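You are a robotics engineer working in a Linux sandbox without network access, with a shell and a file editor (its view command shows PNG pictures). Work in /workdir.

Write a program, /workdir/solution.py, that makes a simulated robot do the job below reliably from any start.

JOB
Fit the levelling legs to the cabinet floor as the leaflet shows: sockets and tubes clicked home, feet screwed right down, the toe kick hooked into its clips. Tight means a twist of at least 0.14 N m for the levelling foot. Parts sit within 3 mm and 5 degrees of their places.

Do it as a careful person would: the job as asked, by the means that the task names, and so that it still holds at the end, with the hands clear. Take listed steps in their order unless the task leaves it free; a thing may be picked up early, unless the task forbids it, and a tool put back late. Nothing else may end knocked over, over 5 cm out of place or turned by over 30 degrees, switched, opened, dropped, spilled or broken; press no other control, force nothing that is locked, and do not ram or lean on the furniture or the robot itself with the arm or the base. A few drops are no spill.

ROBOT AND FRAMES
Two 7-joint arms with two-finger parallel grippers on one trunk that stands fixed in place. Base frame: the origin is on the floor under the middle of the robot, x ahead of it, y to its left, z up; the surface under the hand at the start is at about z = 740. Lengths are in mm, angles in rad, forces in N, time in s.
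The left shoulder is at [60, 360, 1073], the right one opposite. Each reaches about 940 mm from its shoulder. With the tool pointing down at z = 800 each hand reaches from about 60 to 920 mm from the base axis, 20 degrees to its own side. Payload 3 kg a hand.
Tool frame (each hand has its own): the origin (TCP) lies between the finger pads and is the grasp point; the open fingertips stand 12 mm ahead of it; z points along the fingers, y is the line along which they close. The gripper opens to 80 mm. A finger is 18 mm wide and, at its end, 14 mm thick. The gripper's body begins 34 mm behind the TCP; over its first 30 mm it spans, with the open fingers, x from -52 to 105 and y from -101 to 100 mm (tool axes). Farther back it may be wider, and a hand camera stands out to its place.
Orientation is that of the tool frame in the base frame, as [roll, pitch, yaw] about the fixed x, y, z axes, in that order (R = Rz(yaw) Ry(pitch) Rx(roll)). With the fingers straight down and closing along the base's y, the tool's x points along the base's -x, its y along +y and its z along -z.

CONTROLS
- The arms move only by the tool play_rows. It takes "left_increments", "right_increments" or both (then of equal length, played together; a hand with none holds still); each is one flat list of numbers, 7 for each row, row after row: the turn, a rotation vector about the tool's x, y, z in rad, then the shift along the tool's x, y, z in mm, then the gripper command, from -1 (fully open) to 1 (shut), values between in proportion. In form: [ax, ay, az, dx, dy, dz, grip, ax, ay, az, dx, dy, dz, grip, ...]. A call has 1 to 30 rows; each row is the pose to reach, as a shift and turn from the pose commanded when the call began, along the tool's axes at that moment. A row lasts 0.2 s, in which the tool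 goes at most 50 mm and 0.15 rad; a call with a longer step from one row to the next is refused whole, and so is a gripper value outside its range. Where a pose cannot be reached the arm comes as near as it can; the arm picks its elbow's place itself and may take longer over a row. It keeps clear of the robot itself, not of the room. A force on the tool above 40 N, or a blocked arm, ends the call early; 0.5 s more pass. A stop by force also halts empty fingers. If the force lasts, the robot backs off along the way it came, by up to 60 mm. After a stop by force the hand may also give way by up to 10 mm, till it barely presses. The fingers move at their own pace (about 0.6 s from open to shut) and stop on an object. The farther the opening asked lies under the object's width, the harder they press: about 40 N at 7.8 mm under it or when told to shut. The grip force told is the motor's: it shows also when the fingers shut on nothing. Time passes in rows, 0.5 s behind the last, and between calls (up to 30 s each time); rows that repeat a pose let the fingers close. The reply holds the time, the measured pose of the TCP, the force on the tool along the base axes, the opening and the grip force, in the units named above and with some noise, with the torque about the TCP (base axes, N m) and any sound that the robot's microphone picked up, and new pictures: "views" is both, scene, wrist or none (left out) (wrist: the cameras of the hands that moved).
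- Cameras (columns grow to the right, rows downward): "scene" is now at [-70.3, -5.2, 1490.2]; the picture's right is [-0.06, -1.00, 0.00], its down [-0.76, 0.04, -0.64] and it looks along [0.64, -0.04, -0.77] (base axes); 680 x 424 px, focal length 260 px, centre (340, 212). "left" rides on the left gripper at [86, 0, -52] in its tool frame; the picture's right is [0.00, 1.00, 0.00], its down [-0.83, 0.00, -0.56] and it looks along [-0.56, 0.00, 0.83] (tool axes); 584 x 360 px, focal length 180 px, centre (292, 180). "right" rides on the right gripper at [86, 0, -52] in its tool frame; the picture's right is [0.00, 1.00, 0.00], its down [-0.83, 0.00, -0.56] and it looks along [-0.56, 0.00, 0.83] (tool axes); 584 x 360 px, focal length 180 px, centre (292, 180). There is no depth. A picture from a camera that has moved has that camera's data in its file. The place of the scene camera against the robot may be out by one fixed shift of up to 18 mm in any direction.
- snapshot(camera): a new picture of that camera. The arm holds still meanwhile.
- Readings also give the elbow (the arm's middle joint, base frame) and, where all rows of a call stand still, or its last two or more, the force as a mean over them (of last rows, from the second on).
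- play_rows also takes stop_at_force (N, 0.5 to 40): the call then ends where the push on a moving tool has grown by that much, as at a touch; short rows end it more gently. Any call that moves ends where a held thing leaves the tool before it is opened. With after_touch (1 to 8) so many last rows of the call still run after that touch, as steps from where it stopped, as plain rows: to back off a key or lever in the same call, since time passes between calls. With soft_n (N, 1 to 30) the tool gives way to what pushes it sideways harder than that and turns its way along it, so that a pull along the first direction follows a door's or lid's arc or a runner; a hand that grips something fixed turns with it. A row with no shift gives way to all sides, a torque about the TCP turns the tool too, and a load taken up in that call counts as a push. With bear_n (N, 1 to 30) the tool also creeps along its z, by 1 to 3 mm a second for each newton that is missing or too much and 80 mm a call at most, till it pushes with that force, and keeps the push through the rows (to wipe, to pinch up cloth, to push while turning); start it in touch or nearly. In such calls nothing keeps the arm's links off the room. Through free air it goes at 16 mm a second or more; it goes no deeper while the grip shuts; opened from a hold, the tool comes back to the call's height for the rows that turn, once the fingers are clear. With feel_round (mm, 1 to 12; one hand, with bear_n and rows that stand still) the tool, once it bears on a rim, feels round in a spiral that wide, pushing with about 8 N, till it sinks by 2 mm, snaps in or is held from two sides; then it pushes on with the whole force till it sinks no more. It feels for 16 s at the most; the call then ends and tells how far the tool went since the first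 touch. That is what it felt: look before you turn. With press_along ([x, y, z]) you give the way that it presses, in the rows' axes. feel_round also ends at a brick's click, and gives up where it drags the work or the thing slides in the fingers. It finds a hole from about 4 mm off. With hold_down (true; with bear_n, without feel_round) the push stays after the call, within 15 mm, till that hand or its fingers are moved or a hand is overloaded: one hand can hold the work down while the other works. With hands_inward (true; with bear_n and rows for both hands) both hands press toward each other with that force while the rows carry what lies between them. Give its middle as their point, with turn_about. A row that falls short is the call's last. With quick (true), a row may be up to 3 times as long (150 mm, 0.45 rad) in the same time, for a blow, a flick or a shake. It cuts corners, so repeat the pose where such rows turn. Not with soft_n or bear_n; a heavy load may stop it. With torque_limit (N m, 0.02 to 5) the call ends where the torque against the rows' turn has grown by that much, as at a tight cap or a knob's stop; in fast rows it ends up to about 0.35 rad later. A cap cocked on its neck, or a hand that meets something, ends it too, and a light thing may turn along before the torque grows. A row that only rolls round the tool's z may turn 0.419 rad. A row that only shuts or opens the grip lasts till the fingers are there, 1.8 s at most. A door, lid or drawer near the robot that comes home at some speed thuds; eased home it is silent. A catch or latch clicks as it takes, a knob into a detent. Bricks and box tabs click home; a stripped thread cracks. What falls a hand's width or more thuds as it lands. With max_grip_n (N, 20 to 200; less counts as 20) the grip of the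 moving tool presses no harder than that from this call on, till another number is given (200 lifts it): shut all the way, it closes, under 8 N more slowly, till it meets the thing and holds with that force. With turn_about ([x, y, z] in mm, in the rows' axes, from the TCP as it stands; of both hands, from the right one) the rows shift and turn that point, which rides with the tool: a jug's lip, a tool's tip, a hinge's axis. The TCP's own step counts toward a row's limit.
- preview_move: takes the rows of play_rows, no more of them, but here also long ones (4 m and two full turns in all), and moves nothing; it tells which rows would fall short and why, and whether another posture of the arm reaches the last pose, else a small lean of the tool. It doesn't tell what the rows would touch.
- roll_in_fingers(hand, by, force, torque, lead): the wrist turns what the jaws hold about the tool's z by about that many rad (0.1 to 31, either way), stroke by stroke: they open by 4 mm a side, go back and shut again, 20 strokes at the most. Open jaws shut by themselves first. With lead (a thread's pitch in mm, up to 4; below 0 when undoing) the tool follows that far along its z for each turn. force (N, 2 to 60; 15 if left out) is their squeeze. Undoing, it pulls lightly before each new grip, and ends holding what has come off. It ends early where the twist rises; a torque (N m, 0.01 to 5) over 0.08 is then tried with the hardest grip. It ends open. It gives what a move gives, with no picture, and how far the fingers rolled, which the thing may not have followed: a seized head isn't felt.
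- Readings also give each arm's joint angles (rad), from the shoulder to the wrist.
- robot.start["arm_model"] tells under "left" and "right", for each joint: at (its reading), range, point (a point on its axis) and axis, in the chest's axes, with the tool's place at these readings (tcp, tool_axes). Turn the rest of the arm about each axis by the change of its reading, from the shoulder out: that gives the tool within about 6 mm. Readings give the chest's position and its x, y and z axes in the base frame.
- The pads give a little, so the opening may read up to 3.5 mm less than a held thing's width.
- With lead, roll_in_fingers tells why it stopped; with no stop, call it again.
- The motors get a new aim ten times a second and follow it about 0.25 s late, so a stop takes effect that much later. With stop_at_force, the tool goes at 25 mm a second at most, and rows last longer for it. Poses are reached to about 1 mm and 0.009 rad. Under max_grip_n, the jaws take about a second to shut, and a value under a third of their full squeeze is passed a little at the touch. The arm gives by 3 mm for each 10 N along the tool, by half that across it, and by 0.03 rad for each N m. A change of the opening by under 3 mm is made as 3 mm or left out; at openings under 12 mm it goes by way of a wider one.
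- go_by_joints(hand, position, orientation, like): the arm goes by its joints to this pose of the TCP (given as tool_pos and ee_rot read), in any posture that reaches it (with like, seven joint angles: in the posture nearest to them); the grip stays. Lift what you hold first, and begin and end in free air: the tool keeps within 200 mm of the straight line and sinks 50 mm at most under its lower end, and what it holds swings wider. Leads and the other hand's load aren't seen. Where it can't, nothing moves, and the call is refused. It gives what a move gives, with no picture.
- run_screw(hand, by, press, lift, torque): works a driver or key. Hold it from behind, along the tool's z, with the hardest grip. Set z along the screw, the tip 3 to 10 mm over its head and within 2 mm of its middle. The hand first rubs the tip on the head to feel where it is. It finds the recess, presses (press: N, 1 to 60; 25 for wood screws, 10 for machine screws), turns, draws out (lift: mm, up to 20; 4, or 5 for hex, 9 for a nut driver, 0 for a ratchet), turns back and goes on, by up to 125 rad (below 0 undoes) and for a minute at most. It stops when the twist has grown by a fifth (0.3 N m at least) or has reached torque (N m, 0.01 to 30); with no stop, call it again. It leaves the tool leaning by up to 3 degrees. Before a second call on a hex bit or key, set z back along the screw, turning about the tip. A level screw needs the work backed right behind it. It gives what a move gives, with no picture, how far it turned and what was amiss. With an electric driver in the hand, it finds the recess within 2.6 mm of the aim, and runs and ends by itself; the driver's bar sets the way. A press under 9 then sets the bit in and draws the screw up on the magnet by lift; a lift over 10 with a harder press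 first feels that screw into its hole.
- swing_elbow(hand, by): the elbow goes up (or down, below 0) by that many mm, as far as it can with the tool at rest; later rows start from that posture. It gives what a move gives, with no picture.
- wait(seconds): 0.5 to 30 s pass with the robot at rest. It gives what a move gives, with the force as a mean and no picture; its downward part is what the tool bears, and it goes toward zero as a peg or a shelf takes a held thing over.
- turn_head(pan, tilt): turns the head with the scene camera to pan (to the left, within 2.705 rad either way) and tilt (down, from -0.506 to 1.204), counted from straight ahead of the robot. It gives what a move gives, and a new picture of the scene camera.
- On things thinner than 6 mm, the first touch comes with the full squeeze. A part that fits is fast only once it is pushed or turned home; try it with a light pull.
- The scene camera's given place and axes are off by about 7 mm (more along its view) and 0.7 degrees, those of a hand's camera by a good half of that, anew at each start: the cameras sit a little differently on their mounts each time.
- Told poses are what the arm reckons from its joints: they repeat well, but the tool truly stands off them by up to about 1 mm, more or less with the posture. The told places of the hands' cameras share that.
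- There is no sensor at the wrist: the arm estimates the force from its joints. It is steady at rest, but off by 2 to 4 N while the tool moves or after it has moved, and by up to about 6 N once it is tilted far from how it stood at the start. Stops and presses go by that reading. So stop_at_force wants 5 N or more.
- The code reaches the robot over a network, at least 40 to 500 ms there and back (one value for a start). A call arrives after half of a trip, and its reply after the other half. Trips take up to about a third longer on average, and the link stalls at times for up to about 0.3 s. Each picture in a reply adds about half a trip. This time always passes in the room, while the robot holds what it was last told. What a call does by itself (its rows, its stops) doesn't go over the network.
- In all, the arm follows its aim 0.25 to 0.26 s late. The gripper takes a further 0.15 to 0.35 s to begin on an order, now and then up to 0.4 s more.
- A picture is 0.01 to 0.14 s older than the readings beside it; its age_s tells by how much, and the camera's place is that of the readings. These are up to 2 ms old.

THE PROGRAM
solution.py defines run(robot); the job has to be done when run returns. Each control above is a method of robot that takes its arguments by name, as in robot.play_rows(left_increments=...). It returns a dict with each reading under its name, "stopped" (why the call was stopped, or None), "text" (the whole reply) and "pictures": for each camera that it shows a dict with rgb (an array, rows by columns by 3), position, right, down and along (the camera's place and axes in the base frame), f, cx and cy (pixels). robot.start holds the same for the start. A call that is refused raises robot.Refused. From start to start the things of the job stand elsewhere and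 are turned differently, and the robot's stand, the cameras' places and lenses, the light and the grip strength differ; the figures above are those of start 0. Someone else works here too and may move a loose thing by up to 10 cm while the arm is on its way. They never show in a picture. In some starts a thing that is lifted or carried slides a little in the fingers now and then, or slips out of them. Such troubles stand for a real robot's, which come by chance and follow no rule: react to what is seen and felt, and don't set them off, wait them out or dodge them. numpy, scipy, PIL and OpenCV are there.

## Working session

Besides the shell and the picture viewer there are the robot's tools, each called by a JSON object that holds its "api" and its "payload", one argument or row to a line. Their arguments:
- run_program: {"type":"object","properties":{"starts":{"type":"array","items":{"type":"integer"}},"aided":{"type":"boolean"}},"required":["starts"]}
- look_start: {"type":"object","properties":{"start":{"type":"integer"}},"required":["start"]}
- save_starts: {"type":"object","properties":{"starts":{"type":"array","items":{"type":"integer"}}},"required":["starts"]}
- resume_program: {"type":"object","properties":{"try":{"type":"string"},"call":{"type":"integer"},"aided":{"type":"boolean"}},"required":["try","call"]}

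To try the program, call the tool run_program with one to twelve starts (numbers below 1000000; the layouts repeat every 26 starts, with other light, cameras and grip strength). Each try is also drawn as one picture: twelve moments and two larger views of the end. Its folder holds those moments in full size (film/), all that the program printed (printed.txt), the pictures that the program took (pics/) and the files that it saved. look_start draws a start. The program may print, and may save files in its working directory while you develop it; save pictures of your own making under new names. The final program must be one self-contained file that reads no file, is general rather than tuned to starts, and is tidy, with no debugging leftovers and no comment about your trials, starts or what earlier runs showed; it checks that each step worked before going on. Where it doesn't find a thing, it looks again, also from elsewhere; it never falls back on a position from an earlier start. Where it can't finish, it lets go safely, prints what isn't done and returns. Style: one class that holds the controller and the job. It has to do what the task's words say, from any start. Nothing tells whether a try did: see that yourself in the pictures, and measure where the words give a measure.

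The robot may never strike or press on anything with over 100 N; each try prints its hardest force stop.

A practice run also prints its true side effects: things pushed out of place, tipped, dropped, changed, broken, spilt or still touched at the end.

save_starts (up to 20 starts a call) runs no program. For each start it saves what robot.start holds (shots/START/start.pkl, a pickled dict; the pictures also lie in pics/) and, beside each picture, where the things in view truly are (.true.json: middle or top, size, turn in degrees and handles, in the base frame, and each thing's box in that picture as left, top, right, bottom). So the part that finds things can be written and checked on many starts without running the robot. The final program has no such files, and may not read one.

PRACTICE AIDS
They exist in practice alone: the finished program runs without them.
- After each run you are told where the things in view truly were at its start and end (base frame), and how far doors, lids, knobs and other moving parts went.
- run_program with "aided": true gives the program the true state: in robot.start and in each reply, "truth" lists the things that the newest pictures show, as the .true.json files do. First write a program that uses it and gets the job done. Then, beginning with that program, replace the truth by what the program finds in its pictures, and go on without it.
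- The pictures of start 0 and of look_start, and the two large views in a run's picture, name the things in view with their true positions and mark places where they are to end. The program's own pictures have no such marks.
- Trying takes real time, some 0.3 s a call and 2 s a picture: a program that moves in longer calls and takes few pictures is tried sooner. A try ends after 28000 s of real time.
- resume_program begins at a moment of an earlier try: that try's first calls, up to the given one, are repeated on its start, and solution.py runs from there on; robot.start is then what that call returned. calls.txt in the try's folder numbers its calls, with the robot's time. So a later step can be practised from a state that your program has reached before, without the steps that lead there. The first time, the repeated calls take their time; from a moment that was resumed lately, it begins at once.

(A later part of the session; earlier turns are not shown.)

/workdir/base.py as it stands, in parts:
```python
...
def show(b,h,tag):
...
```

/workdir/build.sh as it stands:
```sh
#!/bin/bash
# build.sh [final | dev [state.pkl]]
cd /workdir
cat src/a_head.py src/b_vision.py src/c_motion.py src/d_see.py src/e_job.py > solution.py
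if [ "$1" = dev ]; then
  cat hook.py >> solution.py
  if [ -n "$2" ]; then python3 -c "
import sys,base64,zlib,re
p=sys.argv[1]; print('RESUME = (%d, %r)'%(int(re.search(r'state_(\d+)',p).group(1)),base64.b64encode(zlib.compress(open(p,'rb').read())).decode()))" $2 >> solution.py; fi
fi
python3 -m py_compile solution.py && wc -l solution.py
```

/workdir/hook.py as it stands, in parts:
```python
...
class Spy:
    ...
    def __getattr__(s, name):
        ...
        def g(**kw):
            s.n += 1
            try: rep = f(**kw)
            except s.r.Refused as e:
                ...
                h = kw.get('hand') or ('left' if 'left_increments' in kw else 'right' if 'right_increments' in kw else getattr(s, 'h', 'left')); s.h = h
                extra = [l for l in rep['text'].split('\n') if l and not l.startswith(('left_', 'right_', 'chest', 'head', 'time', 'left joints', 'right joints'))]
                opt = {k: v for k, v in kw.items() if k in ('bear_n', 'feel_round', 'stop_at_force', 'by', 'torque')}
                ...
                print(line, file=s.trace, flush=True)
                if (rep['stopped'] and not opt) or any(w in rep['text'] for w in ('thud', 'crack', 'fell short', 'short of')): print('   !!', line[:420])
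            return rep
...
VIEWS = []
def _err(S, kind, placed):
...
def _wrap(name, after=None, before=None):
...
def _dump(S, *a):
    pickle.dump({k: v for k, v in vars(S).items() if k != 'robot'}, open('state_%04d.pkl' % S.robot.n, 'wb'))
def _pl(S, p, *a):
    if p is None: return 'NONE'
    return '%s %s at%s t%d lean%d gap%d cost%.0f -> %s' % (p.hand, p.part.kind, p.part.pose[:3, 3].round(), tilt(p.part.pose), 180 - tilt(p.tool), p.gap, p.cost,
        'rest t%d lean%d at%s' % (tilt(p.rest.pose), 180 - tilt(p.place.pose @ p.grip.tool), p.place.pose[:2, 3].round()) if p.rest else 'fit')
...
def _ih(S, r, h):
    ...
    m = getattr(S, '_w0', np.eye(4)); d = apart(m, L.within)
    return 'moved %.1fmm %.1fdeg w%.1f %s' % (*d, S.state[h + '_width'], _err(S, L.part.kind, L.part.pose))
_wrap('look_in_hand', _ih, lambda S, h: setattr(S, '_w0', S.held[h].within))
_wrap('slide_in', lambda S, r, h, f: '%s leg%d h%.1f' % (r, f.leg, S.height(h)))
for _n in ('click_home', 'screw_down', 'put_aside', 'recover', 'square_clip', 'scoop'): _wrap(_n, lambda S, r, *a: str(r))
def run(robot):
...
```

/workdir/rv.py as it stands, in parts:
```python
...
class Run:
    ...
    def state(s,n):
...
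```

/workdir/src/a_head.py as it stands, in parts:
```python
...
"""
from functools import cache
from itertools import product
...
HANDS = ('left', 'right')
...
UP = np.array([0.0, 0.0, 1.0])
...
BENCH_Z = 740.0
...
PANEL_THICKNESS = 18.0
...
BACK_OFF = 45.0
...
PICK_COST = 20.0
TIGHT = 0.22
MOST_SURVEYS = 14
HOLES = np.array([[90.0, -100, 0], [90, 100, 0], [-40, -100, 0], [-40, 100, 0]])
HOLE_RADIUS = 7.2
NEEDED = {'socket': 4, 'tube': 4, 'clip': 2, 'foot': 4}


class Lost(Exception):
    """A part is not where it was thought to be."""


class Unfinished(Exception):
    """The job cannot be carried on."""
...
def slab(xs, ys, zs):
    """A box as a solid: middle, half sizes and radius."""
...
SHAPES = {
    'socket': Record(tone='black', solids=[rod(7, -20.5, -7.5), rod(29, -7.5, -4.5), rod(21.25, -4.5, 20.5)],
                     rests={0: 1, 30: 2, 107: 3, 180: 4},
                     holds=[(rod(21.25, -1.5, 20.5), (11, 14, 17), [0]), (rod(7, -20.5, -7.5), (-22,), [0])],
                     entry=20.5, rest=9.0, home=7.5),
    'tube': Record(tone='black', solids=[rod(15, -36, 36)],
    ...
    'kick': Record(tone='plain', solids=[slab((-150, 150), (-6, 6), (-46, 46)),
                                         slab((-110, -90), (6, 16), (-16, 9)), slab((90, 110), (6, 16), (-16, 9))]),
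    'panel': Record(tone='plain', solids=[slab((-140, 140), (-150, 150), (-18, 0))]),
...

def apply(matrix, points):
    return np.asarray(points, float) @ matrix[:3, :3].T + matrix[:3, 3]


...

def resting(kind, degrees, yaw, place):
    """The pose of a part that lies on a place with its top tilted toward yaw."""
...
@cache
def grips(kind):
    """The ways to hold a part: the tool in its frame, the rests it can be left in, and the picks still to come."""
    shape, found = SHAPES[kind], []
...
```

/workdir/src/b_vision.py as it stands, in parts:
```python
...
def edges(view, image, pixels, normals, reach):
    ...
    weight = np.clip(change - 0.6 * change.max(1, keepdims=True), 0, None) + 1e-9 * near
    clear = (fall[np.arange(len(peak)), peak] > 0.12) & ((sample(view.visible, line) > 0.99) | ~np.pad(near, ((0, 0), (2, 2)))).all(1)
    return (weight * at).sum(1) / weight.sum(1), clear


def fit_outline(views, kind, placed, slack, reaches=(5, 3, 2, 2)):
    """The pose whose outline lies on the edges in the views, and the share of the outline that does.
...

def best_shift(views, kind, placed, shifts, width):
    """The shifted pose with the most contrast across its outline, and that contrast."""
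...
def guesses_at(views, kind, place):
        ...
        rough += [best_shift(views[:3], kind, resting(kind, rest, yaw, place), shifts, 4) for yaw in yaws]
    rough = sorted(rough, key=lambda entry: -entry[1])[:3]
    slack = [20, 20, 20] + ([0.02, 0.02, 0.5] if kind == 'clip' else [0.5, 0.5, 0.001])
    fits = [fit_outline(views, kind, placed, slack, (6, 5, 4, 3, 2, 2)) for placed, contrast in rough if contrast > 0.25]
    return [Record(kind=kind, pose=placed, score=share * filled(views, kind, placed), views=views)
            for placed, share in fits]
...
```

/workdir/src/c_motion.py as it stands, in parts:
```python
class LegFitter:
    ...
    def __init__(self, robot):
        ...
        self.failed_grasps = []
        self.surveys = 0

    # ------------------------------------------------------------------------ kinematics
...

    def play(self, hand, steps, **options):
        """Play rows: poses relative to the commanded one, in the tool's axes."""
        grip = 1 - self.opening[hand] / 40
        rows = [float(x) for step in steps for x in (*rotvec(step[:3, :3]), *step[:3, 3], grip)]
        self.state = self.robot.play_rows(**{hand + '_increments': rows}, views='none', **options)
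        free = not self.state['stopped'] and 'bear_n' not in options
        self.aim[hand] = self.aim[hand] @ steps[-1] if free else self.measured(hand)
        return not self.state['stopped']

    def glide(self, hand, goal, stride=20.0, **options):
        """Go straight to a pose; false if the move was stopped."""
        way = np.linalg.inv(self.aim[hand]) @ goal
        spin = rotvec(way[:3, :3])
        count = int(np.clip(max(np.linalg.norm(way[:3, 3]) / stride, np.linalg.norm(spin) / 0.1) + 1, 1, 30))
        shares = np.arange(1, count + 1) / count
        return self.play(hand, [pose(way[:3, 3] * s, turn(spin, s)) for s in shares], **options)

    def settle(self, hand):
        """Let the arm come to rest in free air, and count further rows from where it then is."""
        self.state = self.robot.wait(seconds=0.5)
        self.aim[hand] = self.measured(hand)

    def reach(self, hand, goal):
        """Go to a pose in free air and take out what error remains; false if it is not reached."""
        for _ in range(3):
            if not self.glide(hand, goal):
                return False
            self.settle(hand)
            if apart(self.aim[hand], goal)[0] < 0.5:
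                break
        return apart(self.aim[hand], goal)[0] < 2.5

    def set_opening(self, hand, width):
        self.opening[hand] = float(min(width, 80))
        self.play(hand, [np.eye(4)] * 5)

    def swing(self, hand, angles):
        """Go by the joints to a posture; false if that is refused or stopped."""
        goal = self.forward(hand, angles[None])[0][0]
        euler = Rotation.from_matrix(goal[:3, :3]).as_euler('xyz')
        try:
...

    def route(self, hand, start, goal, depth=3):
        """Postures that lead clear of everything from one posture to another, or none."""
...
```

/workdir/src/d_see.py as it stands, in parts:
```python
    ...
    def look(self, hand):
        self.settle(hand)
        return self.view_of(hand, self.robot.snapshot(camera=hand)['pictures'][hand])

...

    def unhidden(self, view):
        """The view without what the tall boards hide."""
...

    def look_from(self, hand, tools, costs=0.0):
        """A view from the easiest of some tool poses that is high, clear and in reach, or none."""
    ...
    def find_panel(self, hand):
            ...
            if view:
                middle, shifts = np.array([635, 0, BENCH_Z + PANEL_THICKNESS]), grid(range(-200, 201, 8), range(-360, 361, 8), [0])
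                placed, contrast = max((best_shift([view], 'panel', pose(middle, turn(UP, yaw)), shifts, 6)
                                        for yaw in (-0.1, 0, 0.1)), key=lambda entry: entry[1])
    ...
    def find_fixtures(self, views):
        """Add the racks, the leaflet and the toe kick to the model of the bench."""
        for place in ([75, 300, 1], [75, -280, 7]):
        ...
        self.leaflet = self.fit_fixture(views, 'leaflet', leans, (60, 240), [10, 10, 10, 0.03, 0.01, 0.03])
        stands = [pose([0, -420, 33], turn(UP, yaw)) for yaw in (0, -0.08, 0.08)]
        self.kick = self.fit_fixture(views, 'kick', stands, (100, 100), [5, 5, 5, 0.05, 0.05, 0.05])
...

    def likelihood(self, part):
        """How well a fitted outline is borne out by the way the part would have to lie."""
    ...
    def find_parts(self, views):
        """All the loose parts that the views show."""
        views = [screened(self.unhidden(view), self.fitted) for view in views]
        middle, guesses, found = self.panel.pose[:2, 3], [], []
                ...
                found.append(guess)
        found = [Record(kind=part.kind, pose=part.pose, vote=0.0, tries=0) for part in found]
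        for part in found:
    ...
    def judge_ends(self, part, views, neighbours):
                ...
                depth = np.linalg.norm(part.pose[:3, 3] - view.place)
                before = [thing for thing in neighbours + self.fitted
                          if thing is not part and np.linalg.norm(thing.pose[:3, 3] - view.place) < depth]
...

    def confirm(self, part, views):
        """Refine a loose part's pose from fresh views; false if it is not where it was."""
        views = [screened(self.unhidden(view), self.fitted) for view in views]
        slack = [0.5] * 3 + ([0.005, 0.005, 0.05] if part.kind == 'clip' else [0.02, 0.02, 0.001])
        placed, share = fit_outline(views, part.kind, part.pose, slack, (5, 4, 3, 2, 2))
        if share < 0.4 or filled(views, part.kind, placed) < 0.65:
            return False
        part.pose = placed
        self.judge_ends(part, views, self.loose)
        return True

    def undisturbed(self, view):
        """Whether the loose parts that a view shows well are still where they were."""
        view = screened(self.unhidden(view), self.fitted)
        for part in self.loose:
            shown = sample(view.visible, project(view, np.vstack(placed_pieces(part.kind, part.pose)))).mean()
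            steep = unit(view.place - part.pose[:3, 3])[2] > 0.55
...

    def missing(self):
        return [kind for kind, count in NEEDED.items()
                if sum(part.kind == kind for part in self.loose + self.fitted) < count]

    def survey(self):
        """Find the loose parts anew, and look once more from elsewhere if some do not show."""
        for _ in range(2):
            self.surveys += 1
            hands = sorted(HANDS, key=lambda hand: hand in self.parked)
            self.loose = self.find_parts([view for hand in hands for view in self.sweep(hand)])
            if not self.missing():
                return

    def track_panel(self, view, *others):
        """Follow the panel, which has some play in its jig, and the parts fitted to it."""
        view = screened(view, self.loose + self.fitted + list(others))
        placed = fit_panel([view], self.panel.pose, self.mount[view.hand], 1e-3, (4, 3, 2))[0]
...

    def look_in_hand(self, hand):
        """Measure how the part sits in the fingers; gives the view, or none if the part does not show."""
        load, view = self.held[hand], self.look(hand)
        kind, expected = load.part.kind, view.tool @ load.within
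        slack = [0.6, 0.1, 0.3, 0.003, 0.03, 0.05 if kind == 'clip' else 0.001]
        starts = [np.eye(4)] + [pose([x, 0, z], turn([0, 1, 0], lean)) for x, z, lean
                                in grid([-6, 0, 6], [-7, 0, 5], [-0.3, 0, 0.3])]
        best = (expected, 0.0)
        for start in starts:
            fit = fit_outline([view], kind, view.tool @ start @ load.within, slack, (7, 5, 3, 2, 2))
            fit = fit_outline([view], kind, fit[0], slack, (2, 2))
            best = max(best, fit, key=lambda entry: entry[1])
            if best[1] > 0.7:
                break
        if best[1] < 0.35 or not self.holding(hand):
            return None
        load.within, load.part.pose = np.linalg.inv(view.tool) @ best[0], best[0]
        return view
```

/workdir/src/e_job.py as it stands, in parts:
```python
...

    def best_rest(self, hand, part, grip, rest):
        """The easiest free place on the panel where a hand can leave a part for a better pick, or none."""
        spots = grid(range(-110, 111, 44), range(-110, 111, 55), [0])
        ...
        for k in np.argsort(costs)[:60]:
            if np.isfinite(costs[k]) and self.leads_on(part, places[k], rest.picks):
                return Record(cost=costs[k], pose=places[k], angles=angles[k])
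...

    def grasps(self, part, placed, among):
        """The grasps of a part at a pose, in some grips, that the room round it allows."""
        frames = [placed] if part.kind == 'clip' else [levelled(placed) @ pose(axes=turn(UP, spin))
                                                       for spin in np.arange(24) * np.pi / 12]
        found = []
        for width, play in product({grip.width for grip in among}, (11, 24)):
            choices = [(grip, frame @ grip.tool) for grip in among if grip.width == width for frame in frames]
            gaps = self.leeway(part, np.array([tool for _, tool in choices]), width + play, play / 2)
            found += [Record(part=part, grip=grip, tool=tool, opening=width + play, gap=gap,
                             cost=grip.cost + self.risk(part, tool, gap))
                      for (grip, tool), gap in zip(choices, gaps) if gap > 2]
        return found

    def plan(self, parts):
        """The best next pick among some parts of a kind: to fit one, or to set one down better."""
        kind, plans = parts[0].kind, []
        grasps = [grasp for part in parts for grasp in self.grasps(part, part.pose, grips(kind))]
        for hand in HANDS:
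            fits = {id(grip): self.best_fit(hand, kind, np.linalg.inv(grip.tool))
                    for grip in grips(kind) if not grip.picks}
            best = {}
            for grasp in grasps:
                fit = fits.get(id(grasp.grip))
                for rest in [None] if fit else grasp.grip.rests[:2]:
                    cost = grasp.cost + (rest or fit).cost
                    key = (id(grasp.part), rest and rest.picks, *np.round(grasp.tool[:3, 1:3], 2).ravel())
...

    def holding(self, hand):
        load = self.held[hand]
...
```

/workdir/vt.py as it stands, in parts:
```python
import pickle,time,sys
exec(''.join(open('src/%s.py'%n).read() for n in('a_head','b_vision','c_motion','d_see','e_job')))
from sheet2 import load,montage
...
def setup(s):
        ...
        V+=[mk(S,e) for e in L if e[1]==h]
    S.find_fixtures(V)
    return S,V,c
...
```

```bash
cd /workdir && cp -r src src_v1 && python3 - <<'EOF'
def sub(path,old,new,count=1):
    s=open(path).read(); assert old in s,(path,old); open(path,'w').write(s.replace(old,new,count))
def cut(path,first,nxt,new):
    s=open(path).read(); a=s.index(first); b=s.index(nxt,a) if nxt else len(s); open(path,'w').write(s[:a]+new+s[b:])
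A,B,C,D,E=['src/%s.py'%n for n in('a_head','b_vision','c_motion','d_see','e_job')]
# ---- head
sub(A,"HOLE_RADIUS = 7.2\n","HOLE_RADIUS = 7.2\nKICK_SEAT = np.array([-87.5, 0.0, 0.0])\nKICK_HOLD = np.array([30.0, 0.0, 34.0])\nPOCKET = np.array([33.0, 0.0, 3.0])\n")
sub(A,'''"""A part is not where it was thought to be."""''','''"""A part is not where it was thought to be; the arguments are views of the place."""''')
sub(A,"""slab((90, 110), (6, 16), (-16, 9))]),""","""slab((90, 110), (6, 16), (-16, 9))],
                   entry=62.0, rest=46.0, home=46.0),""")
cut(A,"@cache\ndef grips(kind):",None,'''def rests_for(kind, tool, width):
    """The ways to leave a part that is held so, the best first."""
    points, found = apply(tool, hand_points(width + 6)), []
    for (rest, picks), side in product(SHAPES[kind].rests.items(), (1, -1)):
        lying = resting(kind, side * rest, 0, np.zeros(3))
        lean = 180 - tilt(lying @ tool)
        if lean < 66 and apply(lying, points)[:, 2].min() > 4 and (side > 0 or rest % 180):
            found.append(Record(pose=lying, picks=picks, cost=PICK_COST * picks + (lean / 40) ** 2))
    return sorted(found, key=lambda rest: rest.cost)


@cache
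def grips(kind):
    """The ways to hold a part: the tool in its frame, the rests it can be left in, and the picks still to come."""
    found = []
    holds = [(np.array(solid), *way) for solid, heights, spins in SHAPES[kind].holds for way in product(heights, spins)]
    for (solid, height, spin), slant, back in product(holds, range(-170, 181, 10), (0, 4, 7)):
        axes = tool_axes(np.radians(spin), np.radians(slant))
        tool, width = pose([solid[0], 0, height] - back * axes[:, 2], axes), 2 * solid[6]
        line = apply(np.linalg.inv(tool), solid[:3] + np.outer(np.arange(0.5 - solid[5], solid[5]), UP))
        contact = ((abs(line[:, 0]) < 8) & (abs(line[:, 2] - 2) < 9)).sum()
        rubs = distance(bulk(kind), apply(tool, hand_points(width + 6))).min() < 1.2
        rests = [] if contact < 9 or rubs or (back and slant % 180 == 0) else rests_for(kind, tool, width)
        if rests:
            found.append(Record(tool=tool, width=width, rests=rests, cost=max(0, 16 - contact) / 4 + 100 / width,
                                picks=0 if slant == 0 and height >= 10 else rests[0].picks, rough=False))
    return found


def rough_grips(kind, placed):
    """Pinches of any sort on a part as it lies, for one that is too hemmed in for a proper grip."""
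    inside = grid(*[np.arange(-42, 43, 3)] * 3)
    inside, found = inside[distance(bulk(kind), inside) < 0], []
    places = apply(placed, inside.mean(0)) + grid([-12, 0, 12], [-12, 0, 12], [6, 13])
    for place, yaw, pitch in product(places, np.arange(24) * np.pi / 12, np.radians(range(-40, 41, 10))):
        tool = np.linalg.inv(placed) @ pose(place, tool_axes(yaw, pitch))
        x, y, z = apply(np.linalg.inv(tool), inside).T
        swept, padded = y[(abs(x) < 11) & (z < 14)], y[(abs(x) < 7) & (abs(z - 1) < 8)]
        if len(padded) > 90 and np.ptp(swept) - np.ptp(padded) < 4 and np.ptp(swept) < 60:
            tool, width = tool @ pose([0, (swept.min() + swept.max()) / 2, 0]), 4.0 * round(np.ptp(swept) / 4 + 1)
            found.append(Record(tool=tool, width=width, cost=300 / len(padded) + abs(x.mean()) / 4, rough=True))
    return found
''')
# ---- vision
cut(B,"def fit_outline(","def best_shift(",'''def fit_outline(views, kind, placed, slack, reaches, expected=None, frame=None):
    """The pose whose outline lies on the edges in the views, and the share of the outline that does.

    Slack is how far it may be from the expected pose, along and about the axes of a frame.
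    Both are the first guess unless given.
    """
    expected = placed if expected is None else expected
    frame = expected if frame is None else frame
    into, stiffness, share = np.linalg.inv(frame), np.diag(1 / np.asarray(slack, float) ** 2), 0.0
    for reach in reaches:
        rows, misses, seen = [np.zeros((0, 6))], [np.zeros(0)], 0
        for view in views:
            points, normals = outline(view, kind, placed)
            pixels = project(view, points)
            shown = sample(view.visible, pixels) > 0.99
            if shown.sum() < 8:
                continue
            points, normals, pixels = points[shown], normals[shown], pixels[shown]
            depth = (points - view.place) @ view.axes[:, 2:]
            zoom = np.clip(200 / np.median(depth), 1, 2.2)
            offset, clear = edges(view, view.tones[SHAPES[kind].tone], pixels, normals, reach * zoom)
            pull = np.column_stack([normals * view.f, -((pixels - view.centre) * normals).sum(1)]) / depth / zoom
            pull = pull @ view.axes.T @ frame[:3, :3]
            rows.append(np.hstack([pull, np.cross(apply(into, points), pull)])[clear])
            misses.append(offset[clear] / zoom)
            seen += len(points)
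        rows, misses = np.vstack(rows), np.concatenate(misses)
        moved = into @ placed @ np.linalg.inv(expected) @ frame
        moved, step = np.concatenate([moved[:3, 3], rotvec(moved[:3, :3])]), np.zeros(6)
        for scale in (reach, 0.4 * reach, 0.25 * reach):
            weight = 1 / (1 + ((misses - rows @ step) / scale) ** 2) ** 2
            step = np.linalg.solve(rows.T * weight @ rows + stiffness, rows.T @ (weight * misses) - stiffness @ moved)
        placed = frame @ pose(step[:3], turn(step[3:], 1)) @ into @ placed
        share = (abs(misses - rows @ step) < 0.9).sum() / max(seen, 20)
    return placed, share


def fit_lying(views, kind, placed, play, reaches):
    """Like fit_outline for a loose part, which is taken to lie in one of its rests if the views allow."""
    lean = 0.02 * play
    placed, share = fit_outline(views, kind, placed, [play] * 3 + [lean, lean, lean if kind == 'clip' else 1e-3], reaches)
    odd = min((rest - tilt(placed) for rest in SHAPES[kind].rests), key=abs)
    if abs(odd) < 12:
        even = pose(placed[:3, 3], turn(levelled(placed)[:3, 1], np.radians(odd)) @ placed[:3, :3])
        even, most = fit_outline(views, kind, even, [play] * 3 + [1e-4, 1e-4, lean], (2, 2), frame=pose(even[:3, 3]))
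        if most > share - 0.05:
            return even, most
    return placed, share


''')
cut(B,"    rough = sorted(rough, key","    return [Record(kind=kind, pose=placed, score","""    rough = [placed for placed, contrast in sorted(rough, key=lambda entry: -entry[1])[:3] if contrast > 0.25]
    fits = [fit_lying(views, kind, placed, 20, (6, 5, 4, 3, 2, 2)) for placed in rough]
""")
sub(B,"""    clear = (fall[np.arange(len(peak)), peak] > 0.12) & ((sample(view.visible, line) > 0.99) | ~np.pad(near, ((0, 0), (2, 2)))).all(1)
    return (weight * at).sum(1) / weight.sum(1), clear""","""    hidden = ((sample(view.visible, line)[:, 2:-2] < 0.99) & near).any(1)
    return (weight * at).sum(1) / weight.sum(1), (fall[np.arange(len(peak)), peak] > 0.12) & ~hidden""")
# ---- motion
sub(C,"        self.surveys = 0\n","        self.surveys = self.snaps = 0\n")
cut(C,"    def play(self","    def route(self",'''    def play(self, hand, steps, **options):
        """Play rows: poses relative to the commanded one, in the tool's axes; false if they were stopped."""
        grip = 1 - self.opening[hand] / 40
        rows = [float(x) for step in steps for x in (*rotvec(step[:3, :3]), *step[:3, 3], grip)]
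        self.state = self.robot.play_rows(**{hand + '_increments': rows}, views='none', **options)
        self.snaps += 'snap' in self.state['text']
        self.aim[hand] = self.measured(hand)
        return not self.state['stopped']

    def trace(self, hand, tools, **options):
        return self.play(hand, np.linalg.inv(self.aim[hand]) @ tools, **options)

    def glide(self, hand, goal, stride=20.0, **options):
        """Go straight to a pose; false if the move was stopped."""
        way = np.linalg.inv(self.aim[hand]) @ goal
        spin = rotvec(way[:3, :3])
        count = int(np.clip(max(np.linalg.norm(way[:3, 3]) / stride, np.linalg.norm(spin) / 0.1) + 1, 1, 30))
        shares = np.arange(1, count + 1) / count
        return self.play(hand, [pose(way[:3, 3] * s, turn(spin, s)) for s in shares], **options)

    def settle(self, hand):
        self.state = self.robot.wait(seconds=0.5)
        self.aim[hand] = self.measured(hand)

    def reach(self, hand, goal):
        """Go to a pose in free air and take out what error remains; false if it is not reached."""
        for _ in range(3):
            if not self.glide(hand, goal):
                return False
            if apart(self.aim[hand], goal)[0] < 1:
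                break
        return apart(self.aim[hand], goal)[0] < 2.5

    def set_opening(self, hand, width):
        self.opening[hand] = float(min(width, 80))
        self.play(hand, [np.eye(4)] * 5)

    def swing(self, hand, angles):
        """Go by the joints to a posture, or by rows the same way if that is refused; false if it is not reached."""
        tools = self.forward(hand, np.linspace(self.joints(hand), angles, 61))[0]
        place, euler = tools[-1, :3, 3] - self.offset[hand], Rotation.from_matrix(tools[-1, :3, :3]).as_euler('xyz')
        try:
            self.state = self.robot.go_by_joints(hand=hand, position=place.tolist(), orientation=euler.tolist(),
                                                 like=angles.tolist())
            self.aim[hand] = self.measured(hand)
        except self.robot.Refused:
            for leg in np.split(tools[1:], 4):
                if not self.trace(hand, leg) or apart(self.aim[hand], leg[-1])[0] > 12:
                    return False
        return apart(self.aim[hand], tools[-1])[0] < 12

''')
# ---- seeing
sub(D,"""        self.settle(hand)
        return self.view_of(""","""        return self.view_of(""")
cut(D,"    def unhidden(self","    def look_from(",'''    def unhidden(self, view, *sought):
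        """The view without what the tall boards and the fitted parts hide."""
        boards = [thing for thing in self.things(*sought) if thing.kind in ('kick', 'leaflet')]
        return screened(view, boards + [part for part in self.fitted if all(part is not thing for thing in sought)])

''')
s=open(D).read()
s=s.replace("screened(self.unhidden(view), self.fitted)","self.unhidden(view)")
open(D,'w').write(s)
cut(D,"        stands = [pose([0, -420","    def likelihood(",'''        self.fixtures += [self.leaflet] if self.leaflet else []

    def find_kick(self, views):
        """Add the toe kick to the model of the bench, or bring its place up to date."""
        stands = [pose([0, -420, 33], turn(UP, yaw)) for yaw in (0, -0.08, 0.08)]
        found = self.fit_fixture(views, 'kick', stands, (120, 120), [5, 5, 5, 0.05, 0.05, 0.05])
        if found and self.kick:
            self.kick.pose = found.pose
        elif found:
            self.kick = Record(kind='kick', pose=found.pose, views=[])
            self.fixtures += [self.kick, Record(kind='holder', pose=found.pose)]

''')
sub(D,'"""Add the racks, the leaflet and the toe kick to the model of the bench."""','"""Add the racks and the leaflet to the model of the bench."""')
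sub(D,"found = [Record(kind=part.kind, pose=part.pose, vote=0.0, tries=0) for part in found]","found = [Record(kind=part.kind, pose=part.pose, views=part.views, vote=0.0, tries=0) for part in found]")
cut(D,"    def confirm(self","    def undisturbed(",'''    def confirm(self, part, views):
        """Refine the pose of a part from fresh views; false if it is not about where it was."""
        views = [self.unhidden(view, part) for view in views]
        placed = best_shift(views, part.kind, part.pose, grid(range(-14, 15, 2), range(-14, 15, 2), [0]), 2)[0]
        known = part.views if apart(placed, part.pose)[0] < 5 else []
        if part.kind == 'kick':
            placed = fit_outline(views + known, 'kick', placed, [1, 1, 1, 0.01, 0.01, 0.01], (5, 4, 3, 2))[0]
        else:
            placed = fit_lying(views + known, part.kind, placed, 1, (5, 4, 3, 2))[0]
        if fit_outline(views, part.kind, placed, [1e-4] * 6, (2,))[1] < 0.35 or filled(views, part.kind, placed) < 0.65:
            return False
        part.pose, part.views = placed, (views + known)[:5]
        self.judge_ends(part, views, self.loose)
        return True

''')
cut(D,"    def missing(self","    def track_panel(",'''    def missing(self):
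        known = [thing.kind for thing in self.things()]
        return [kind for kind, count in {**NEEDED, 'kick': 1}.items() if known.count(kind) < count]

    def survey(self, *views):
        """Find the loose things anew, and look once more from elsewhere if some do not show."""
        for _ in range(2):
            self.surveys += 1
            for hand in sorted(HANDS, key=lambda hand: hand in self.parked):
                views = [*views, *self.sweep(hand)]
            self.find_kick(views)
            self.loose = self.find_parts(views)
            if not self.missing():
                return

''')
cut(D,"    def look_in_hand(self",None,'''    def look_in_hand(self, hand):
        """Measure how the part sits in the fingers; gives the view, or none if the part does not show."""
        load, view = self.held[hand], self.look(hand)
        kind, expected = load.part.kind, view.tool @ load.within
        slack = [0.6, 0.1, 0.6, 0.003, 0.03, 0.05 if kind == 'clip' else 0.003]
        slips = sorted(grid([-6, 0, 6], [-6, 0, 6], [-0.3, 0, 0.3]), key=lambda slip: abs(slip) @ [1, 1, 25])
        best, most = None, 0.3
        for x, z, lean in slips:
            placed = view.tool @ pose([x, 0, z], turn([0, 1, 0], lean)) @ load.within
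            placed = fit_outline([view], kind, placed, slack, (7, 5, 3), frame=view.tool)[0]
            placed, share = fit_outline([view], kind, placed, slack, (2, 2), expected, view.tool)
            worth = share - np.dot(apart(placed, expected), [0.015, 0.004])
            if worth > most:
                best, most = placed, worth
            if most > 0.65:
                break
        if best is None:
            return None
        load.within, load.part.pose = np.linalg.inv(view.tool) @ best, best
        return view
''')
sub(D,"""            self.settle(hand)
            for view in views:""","""            self.aim[hand] = self.measured(hand)
            for view in views:""")
sub(D,"""                middle, shifts = np.array([635, 0, BENCH_Z + PANEL_THICKNESS]), grid(range(-200, 201, 8), range(-360, 361, 8), [0])
""","""                middle = np.array([635, 0, BENCH_Z + PANEL_THICKNESS])
                shifts = grid(range(-200, 201, 8), range(-360, 361, 8), [0])
""")
sub(D,"before = [thing for thing in neighbours + self.fitted","before = [thing for thing in neighbours")
# ---- job
sub(E,"""    def best_rest(self, hand, part, grip, rest):
        \"\"\"The easiest free place on the panel where a hand can leave a part for a better pick, or none.\"\"\"""","""    def best_rest(self, hand, part, grip, rest, choosy=True):
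        \"\"\"The easiest free place on the panel where a hand can leave a part, if choosy for a better pick; or none.\"\"\"""")
sub(E,"if np.isfinite(costs[k]) and self.leads_on(part, places[k], rest.picks):","if np.isfinite(costs[k]) and (not choosy or self.leads_on(part, places[k], rest.picks)):")
cut(E,"    def grasps(self","        for hand in HANDS:\n            fits =",'''    def grasps(self, part, placed, among):
        """The grasps of a part at a pose, in some grips, that the room round it allows."""
        found = []
        for width, play in product({grip.width for grip in among}, (11, 24)):
            choices = [(grip, frame @ grip.tool) for grip in among if grip.width == width
                       for frame in ([placed] if part.kind == 'clip' or grip.rough else spun(placed))]
            gaps = self.leeway(part, np.array([tool for _, tool in choices]), min(width + play, 80), play / 2)
            found += [Record(part=part, grip=grip, tool=tool, opening=min(width + play, 80), gap=gap,
                             cost=grip.cost + self.risk(part, tool, gap))
                      for (grip, tool), gap in zip(choices, gaps) if gap > 2]
        return found

    def scoops(self, part):
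        """Rough grasps that take a part out of a tight corner."""
        if part.kind != 'clip':
            part.pose = levelled(part.pose)
        found = self.grasps(part, part.pose, rough_grips(part.kind, part.pose))
        for grasp in found:
            grasp.grip.rests = rests_for(part.kind, grasp.grip.tool, grasp.grip.width)
        return found

    def plan(self, grasps):
        """The best next pick among some grasps of a kind of part: to fit one, or to set one down better."""
        plans = []
''')
sub(E,"""            fits = {id(grip): self.best_fit(hand, kind, np.linalg.inv(grip.tool))
                    for grip in grips(kind) if not grip.picks}
            best = {}
            for grasp in grasps:
                fit = fits.get(id(grasp.grip))
""","""            fits, best = {}, {}
            for grasp in grasps:
                if not grasp.grip.rough and not grasp.grip.picks and id(grasp.grip) not in fits:
                    fits[id(grasp.grip)] = self.best_fit(hand, grasp.part.kind, np.linalg.inv(grasp.grip.tool))
                fit = fits.get(id(grasp.grip))
""")
sub(A,"def resting(kind",'''def spun(placed):
    """The poses that a round part may as well be said to have."""
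    return levelled(placed) @ SPINS


def resting(kind''')
sub(A,"def apply(matrix","SPINS = np.array([pose(axes=turn(UP, spin)) for spin in np.arange(24) * np.pi / 12])\n\n\ndef apply(matrix")
cut(E,"    def holding(self",None,'''    def width(self, hand):
        return self.state[hand + '_width']

    def check_hold(self, hand):
        if abs(self.width(hand) - self.held[hand].width) > 7:
            raise Lost

    def height(self, hand):
        """How high over the panel the held part is."""
        return (self.measured(hand) @ self.held[hand].within)[2, 3] - self.panel.pose[2, 3]

    def pick(self, plan):
        """Take a part as planned, after checking it from close by; false if the plan no longer suits."""
        hand, part, planned = plan.hand, plan.part, plan.part.pose
        if not self.travel(hand, plan.angles):
            self.failed_grasps.append(plan.tool)
            return False
        self.set_opening(hand, plan.opening)
        views = [self.look(hand)]
        if not self.undisturbed(views[0]):
            raise Lost(*views)
        arrived = self.glide(hand, plan.tool @ pose(-BACK_OFF * UP))
        views.append(self.look(hand))
        if not self.confirm(part, views) or not self.undisturbed(views[1]):
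            raise Lost(views[1])
        tool = part.pose @ np.linalg.inv(planned) @ plan.tool
        gap = self.clearance(apply(tool, hand_points(plan.opening))[None], self.things(part))[0]
        moved, turned = apart(planned, part.pose)
        if moved > 12 or turned > 10 or gap < 1.5 or not arrived or not self.reach(hand, tool @ pose(-22 * UP)):
            self.failed_grasps += [plan.tool] * int(moved < 2)
            self.rise(hand)
            return False
        if not self.glide(hand, tool, 6, stop_at_force=9):
            self.failed_grasps.append(plan.tool)
            self.withdraw(hand)
            raise Lost
        self.set_opening(hand, 0)
        self.loose, self.fixtures = ([thing for thing in group if thing is not part] for group in (self.loose, self.fixtures))
        self.held[hand] = Record(part=part, width=plan.grip.width, within=np.linalg.inv(plan.grip.tool))
        if plan.grip.rough and self.width(hand) > 8:
            self.held[hand].width = float(round(self.width(hand)))
        if abs(self.width(hand) - self.held[hand].width) > 6:
            self.failed_grasps.append(plan.tool)
            self.let_go(hand)
            raise Lost
        self.glide(hand, shifted(self.aim[hand], 25 * UP), 8)
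        self.check_hold(hand)
        self.rise(hand)
        return True

    def withdraw(self, hand):
        """Draw the open hand back along its fingers, then up."""
        self.glide(hand, self.aim[hand] @ pose(-BACK_OFF * UP), 12)
        self.rise(hand)

    def unload(self, hand):
        """Ease off a push till the hand barely presses."""
        for _ in range(4):
            force = self.state[hand + '_ft_force'][2]
            if force < 4:
                return
            self.glide(hand, shifted(self.aim[hand], 0.36 * force * UP), 4)

    def let_go(self, hand):
        width, self.held[hand] = max(self.held[hand].width, self.width(hand)), None
        self.set_opening(hand, round(width) + 16)
        self.withdraw(hand)

    def carry(self, hand, angles):
        """Carry the held part to a posture; false if that is not reached."""
        self.check_hold(hand)
        arrived = self.travel(hand, angles)
        self.check_hold(hand)
        return arrived

    def set_down(self, hand, place):
        """Lower the held part to a place till it stands there, and let it go; false if the place is not reached."""
        load = self.held[hand]
        if not self.carry(hand, place.angles):
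            return False
        margin = 9 if self.look_in_hand(hand) else 30
        goal = place.pose @ np.linalg.inv(load.within)
        if not self.reach(hand, shifted(goal, margin * UP)):
            self.rise(hand)
            return False
        self.check_hold(hand)
        self.glide(hand, shifted(goal, -7 * UP), 1.5, stop_at_force=6)
        self.check_hold(hand)
        self.unload(hand)
        load.part.pose, load.part.views = place.pose, []
        (self.fixtures if load.part is self.kick else self.loose).append(load.part)
        self.let_go(hand)
        return True

    def put_aside(self, hand):
        """Put the toe kick back in its holder, or another held part on the panel in the best rest there is."""
        load = self.held[hand]
        self.rise(hand)
        grip = Record(tool=np.linalg.inv(load.within), width=load.width)
        if load.part is self.kick:
            holder = next(thing.pose for thing in self.fixtures if thing.kind == 'holder')
            places = [Record(pose=holder, angles=self.postures(hand, holder @ grip.tool[None], self.load_points(hand))[0][0])]
        else:
            places = (self.best_rest(hand, load.part, grip, rest, choosy) for choosy in (True, False)
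                      for rest in rests_for(load.part.kind, grip.tool, grip.width))
        if not any(place and self.set_down(hand, place) for place in places):
            self.glide(hand, shifted(self.aim[hand], (BENCH_Z + 15 - self.aim[hand][2, 3]) * UP), 5, stop_at_force=6)
            self.let_go(hand)
            raise Lost

    def bear(self, hand, force, rows, **options):
        """Push down with a force."""
        down = (self.aim[hand][:3, :3].T @ -UP).tolist()
        self.play(hand, [np.eye(4)] * rows, bear_n=force, press_along=down, **options)
        self.check_hold(hand)

    def sink(self, hand):
        """Let the held part down under a light push till it goes no farther."""
        for _ in range(8):
            before = self.height(hand)
            self.bear(hand, 8, 10)
            deep = self.height(hand) < SHAPES[self.held[hand].part.kind].rest + 2
            if before - self.height(hand) < 1 or (deep and self.state[hand + '_ft_force'][2] > 6):
                return

    def slide_in(self, hand, seat):
        """Slide the held part lightly into a seat, given as its pose on the panel; false if it will not go."""
        load = self.held[hand]
        shape = SHAPES[load.part.kind]
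        above = shifted(seat, (shape.entry + 6) * UP) @ np.linalg.inv(load.within)
        for aside in (0, 4, -4):
            if not self.reach(hand, above @ pose([aside, 0, 0])):
                return False
            self.sink(hand)
            if self.height(hand) > shape.entry - 6:
                self.bear(hand, 10, 8, feel_round=4)
                self.sink(hand)
            if self.height(hand) < shape.rest + 5.5:
                return True
            self.unload(hand)
            self.glide(hand, shifted(self.aim[hand], (above[2, 3] - self.aim[hand][2, 3]) * UP), 5)
        return False

    def fit(self, hand):
        """Fit the held part to a leg, or else set it down for another try."""
        load = self.held[hand]
        kind = load.part.kind
        finish = {'clip': self.leave, 'foot': self.screw_down}.get(kind, self.click_home)
        for _ in range(2):
            fit = self.best_fit(hand, kind, load.within)
            view = fit and self.carry(hand, fit.angles) and self.look_in_hand(hand)
            if not view or tilt(load.part.pose) > 20:
                break
            self.track_panel(view, load.part)
            load.snaps, load.leg = self.snaps, fit.leg
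            if self.slide_in(hand, self.seat(fit.leg, 0, fit.yaw)) and finish(hand):
                self.fitted.append(Record(kind=kind, leg=fit.leg, pose=self.seat(fit.leg, SHAPES[kind].home), views=[]))
                return
            if self.held[hand] is None:
                raise Lost
            self.rise(hand)
        self.put_aside(hand)

    def click_home(self, hand):
        """Push the held part till it snaps in, or till a light pull shows that it has."""
        for force in (16, 22, 27, 30, 30):
            self.bear(hand, force, 8)
            if self.snaps > self.held[hand].snaps:
                return self.leave(hand)
        self.unload(hand)
        before = self.height(hand)
        self.glide(hand, shifted(self.aim[hand], 6 * UP), 0.4, stop_at_force=5)
        return self.height(hand) < before + 3 and self.leave(hand)

    def leave(self, hand):
        self.unload(hand)
        self.let_go(hand)
        return True

    def screw_down(self, hand):
        """Turn the foot in from the middle of its tube till it is tight."""
        self.unload(hand)
        load, self.held[hand] = self.held[hand], None
        self.set_opening(hand, load.width + 14)
        axes = tool_axes(heading(-self.aim[hand][:3, 0]))
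        self.reach(hand, pose(self.seat(load.leg, SHAPES['foot'].rest + 13)[:3, 3], axes))
        rolled, tight = 0.0, False
        while rolled < 45 and not tight:
            self.state = self.robot.roll_in_fingers(hand=hand, by=22, lead=2.5, torque=TIGHT)
            rolled += max(self.state['fingers rolled'], 1)
            tight = 'torque' in (self.state['stopped'] or '')
        self.opening[hand], self.aim[hand] = 80.0, self.measured(hand)
        self.withdraw(hand)
        return tight

    def skew_of(self, clip):
        """Look at a fitted clip and give the angle by which its pocket is off the front."""
        hand = 'left' if clip.pose[1, 3] > self.panel.pose[1, 3] else 'right'
        views = [self.look_over(hand, apply(clip.pose, POCKET), yaw, pitch, 200) for yaw, pitch in ((0, 0), (0.5, 0.2))]
        views = [screened(view, [part for part in self.fitted if part.kind == 'foot']) for view in views if view]
        starts = [self.seat(clip.leg, SHAPES['clip'].home, np.pi + skew) for skew in np.arange(-3, 4) * 0.25]
        clip.pose, share = max((fit_outline(views, 'clip', start, [0.3] * 3 + [0.002, 0.002, 0.3], (5, 3, 2, 2))
                                for start in starts), key=lambda entry: entry[1])
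        if share < 0.25:
            raise Unfinished('a clip does not show on its tube')
        return heading(self.panel.pose[:3, :3].T @ -clip.pose[:3, 0])

    def square_clip(self, clip):
        """Turn a fitted clip's pocket to the front by closing the fingers on it."""
        for _ in range(3):
            if abs(self.skew_of(clip)) < 0.04:
                return
            front = self.seat(clip.leg, SHAPES['clip'].home)
            tool = pose(apply(front, POCKET), tool_axes(heading(-front[:3, 0]), np.radians(42))) @ pose(-5 * UP)
            ways = {hand: self.postures(hand, tool[None], hand_points(80.0)) for hand in HANDS}
            hand = min(HANDS, key=lambda hand: ways[hand][1][0])
            if self.travel(hand, ways[hand][0][0]):
                self.set_opening(hand, 80)
                if self.reach(hand, tool @ pose(-BACK_OFF * UP)) and self.glide(hand, tool, 6, stop_at_force=9):
                    self.set_opening(hand, 28)
                    self.set_opening(hand, 60)
                self.withdraw(hand)

    def hang_kick(self):
        """Take the toe kick by its top edge and lower its hooks into the clips; false if that fails."""
        holds = [pose(KICK_HOLD * [side, 1, 1], tool_axes(yaw)) for side, yaw in ((-1, 0), (1, np.pi))]
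        points = [np.vstack([hand_points(40.0), apply(np.linalg.inv(hold), skin_of('kick'))]) for hold in holds]
        seat = self.panel.pose @ pose(KICK_SEAT, turn(UP, -np.pi / 2))
        ends = np.array([self.kick.pose, shifted(seat, 46 * UP), shifted(seat, [-110, 0, 46])])
        ways = [(hand, hold, *self.postures(hand, ends @ hold, outer)) for hand in HANDS for hold, outer in zip(holds, points)]
        hand, hold, angles, strain = min(ways, key=lambda way: way[3].max())
        grip = Record(tool=hold, width=12.0, rough=False)
        plan = Record(hand=hand, part=self.kick, tool=self.kick.pose @ hold, grip=grip, opening=40.0, angles=angles[0])
        if not np.isfinite(strain.max()) or not self.pick(plan):
            raise Lost
        for _ in range(3):
            view = self.carry(hand, angles[2]) and self.look_in_hand(hand)
            if not view or not self.carry(hand, angles[1]):
                break
            before = shifted(seat, [-8, 0, SHAPES['kick'].entry + 6]) @ np.linalg.inv(self.held[hand].within)
            if self.reach(hand, shifted(before, 45 * UP)) and self.reach(hand, before) and self.slide_in(hand, seat):
                self.bear(hand, 16, 8)
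                self.kick.pose, self.kick.leg = shifted(seat, SHAPES['kick'].home * UP), None
                self.fitted.append(self.kick)
                return self.leave(hand)
            self.rise(hand)
        self.put_aside(hand)
        return False

    # ------------------------------------------------------------------------ the job

    def advance(self, kind):
        """Make one pick that brings a part of a kind nearer to being fitted."""
        parts = [part for part in self.loose if part.kind == kind]
        for part in parts if kind == 'tube' else ():
            self.look_into(part)
        plan = (self.plan([grasp for part in parts for grasp in self.grasps(part, part.pose, grips(kind))])
                or self.plan([grasp for part in parts for grasp in self.scoops(part)]))
        if plan is None:
            raise Lost
        if not self.pick(plan):
            plan.part.tries += 1
        elif plan.rest is None:
            self.fit(plan.hand)
        elif not self.set_down(plan.hand, plan.place):
            self.put_aside(plan.hand)

    def fit_all(self, kind, count):
        """Fit every part of a kind, finding the parts anew whenever one is not where it was."""
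        for _ in range(4 + 8 * count):
            if len(self.legs_with(kind)) == count:
                return
            try:
                self.hang_kick() if kind == 'kick' else self.advance(kind)
            except Lost as lost:
                self.free_hands()
                if self.surveys > MOST_SURVEYS:
                    break
                self.survey(*lost.args)
        if len(self.legs_with(kind)) < count:
            raise Unfinished(f'{len(self.legs_with(kind))} of {count} {kind} parts are fitted, and none of the later steps')

    def free_hands(self):
        """Set down whatever is still in the fingers, and lift the open hands clear."""
        for hand in [hand for hand in HANDS if hand not in self.parked]:
            self.settle(hand)
            self.unload(hand)
            while self.held[hand] and self.width(hand) > 5:
                self.held[hand].width = float(round(self.width(hand)))
                with suppress(Lost):
                    self.put_aside(hand)
            self.held[hand] = None
            self.rise(hand)
            self.set_opening(hand, 80)

    def survey_bench(self):
        for hand in HANDS:
            self.park(hand)
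        views = [view for hand in HANDS[::-1] for view in self.calibrate(hand)]
        views = [self.develop(view) for view in views]
        self.find_fixtures(views)
        self.find_kick(views)
        self.loose = self.find_parts(views)
        if self.missing():
            self.survey(*views)

    def work(self):
        try:
            self.survey_bench()
            for kind, count in NEEDED.items():
                self.fit_all(kind, count)
            for clip in [part for part in self.fitted if part.kind == 'clip']:
                self.square_clip(clip)
            self.fit_all('kick', 1)
        except (Unfinished, self.robot.Refused) as reason:
            print('Not done:', reason)
            self.free_hands()
        for hand in HANDS:
            self.park(hand)


def run(robot):
    LegFitter(robot).work()
''')
sub(A,"from functools import cache","from contextlib import suppress\nfrom functools import cache")
s=open('hook.py').read()
s=s.replace("""            s.n += 1
            try: rep = f(**kw)""","""            try: rep = f(**kw); s.n += 1""")
s=s.replace("'right_joints'","'right_joints'").replace("'left joints', 'right joints'))]","'left joints', 'right joints', 'stops so'))]")
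s=s.replace("if (rep['stopped'] and not opt) or","if (rep['stopped'] and (not opt or 'limit' in rep['stopped'])) or")
s=s.replace("""    return 'moved %.1fmm %.1fdeg w%.1f %s' % (*d, S.state[h + '_width'], _err(S, L.part.kind, L.part.pose))""",
"""    VIEWS[-1].update(kind=L.part.kind, nominal=m, found=L.within)
    return 'moved%s %.1fdeg w%.1f %s' % (L.within[:3, 3] - m[:3, 3], d[1], S.state[h + '_width'], _err(S, L.part.kind, L.part.pose))""")
s=s.replace("""lambda S, r, h, f: '%s leg%d h%.1f' % (r, f.leg, S.height(h)))""","""lambda S, r, h, f: '%s h%.1f off%s' % (r, S.height(h), (S.measured(h) @ S.held[h].within)[:2, 3] - f[:2, 3]))
_wrap('skew_of', lambda S, r, c: '%.1fdeg %s' % (np.degrees(r), _err(S, 'clip', c.pose)))
_wrap('set_down', lambda S, r, *a: None if r else 'False')""")
s=s.replace("('click_home', 'screw_down', 'put_aside', 'recover', 'square_clip', 'scoop')","('click_home', 'screw_down', 'put_aside', 'free_hands')")
s=s.replace("""    pickle.dump({k: v for k, v in vars(S).items() if k != 'robot'}, open('state_%04d.pkl' % S.robot.n, 'wb'))""",
"""    keep = [(t, t.views) for t in S.things() + [S.kick] if hasattr(t, 'views')]
    for t, _ in keep: t.views = []
    pickle.dump({k: v for k, v in vars(S).items() if k != 'robot'}, open('state_%04d.pkl' % S.robot.n, 'wb'))
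    for t, v in keep: t.views = v""")
s=s.replace("    return '%s %s at%s t%d lean%d gap%d cost%.0f -> %s' % (p.hand,","    return '%s %s at%s t%d lean%d gap%d cost%.0f -> %s' % (p.hand + ' ROUGH' * p.grip.rough,")
open('hook.py','w').write(s)
EOF
sed -i 's/S.find_fixtures(V)/S.find_fixtures(V); S.find_kick(V)/' vt.py; cat v5.py; ./build.sh dev
```

```text
exec(open('vt.py').read())
for s in ([int(a) for a in sys.argv[1:]] or DATA):
    S,V,c=setup(s); t0=time.time()
    F=S.find_parts(V); print('==',s,'%.1fs'%(time.time()-t0),[(f.kind,(f.pose[:3,3]-c).round().tolist()) for f in S.fixtures[2:-1]]); compare(F,things(s))
    pickle.dump((S.fixtures,F),open('tmp/found%d.pkl'%s,'wb'))
1615 solution.py
```

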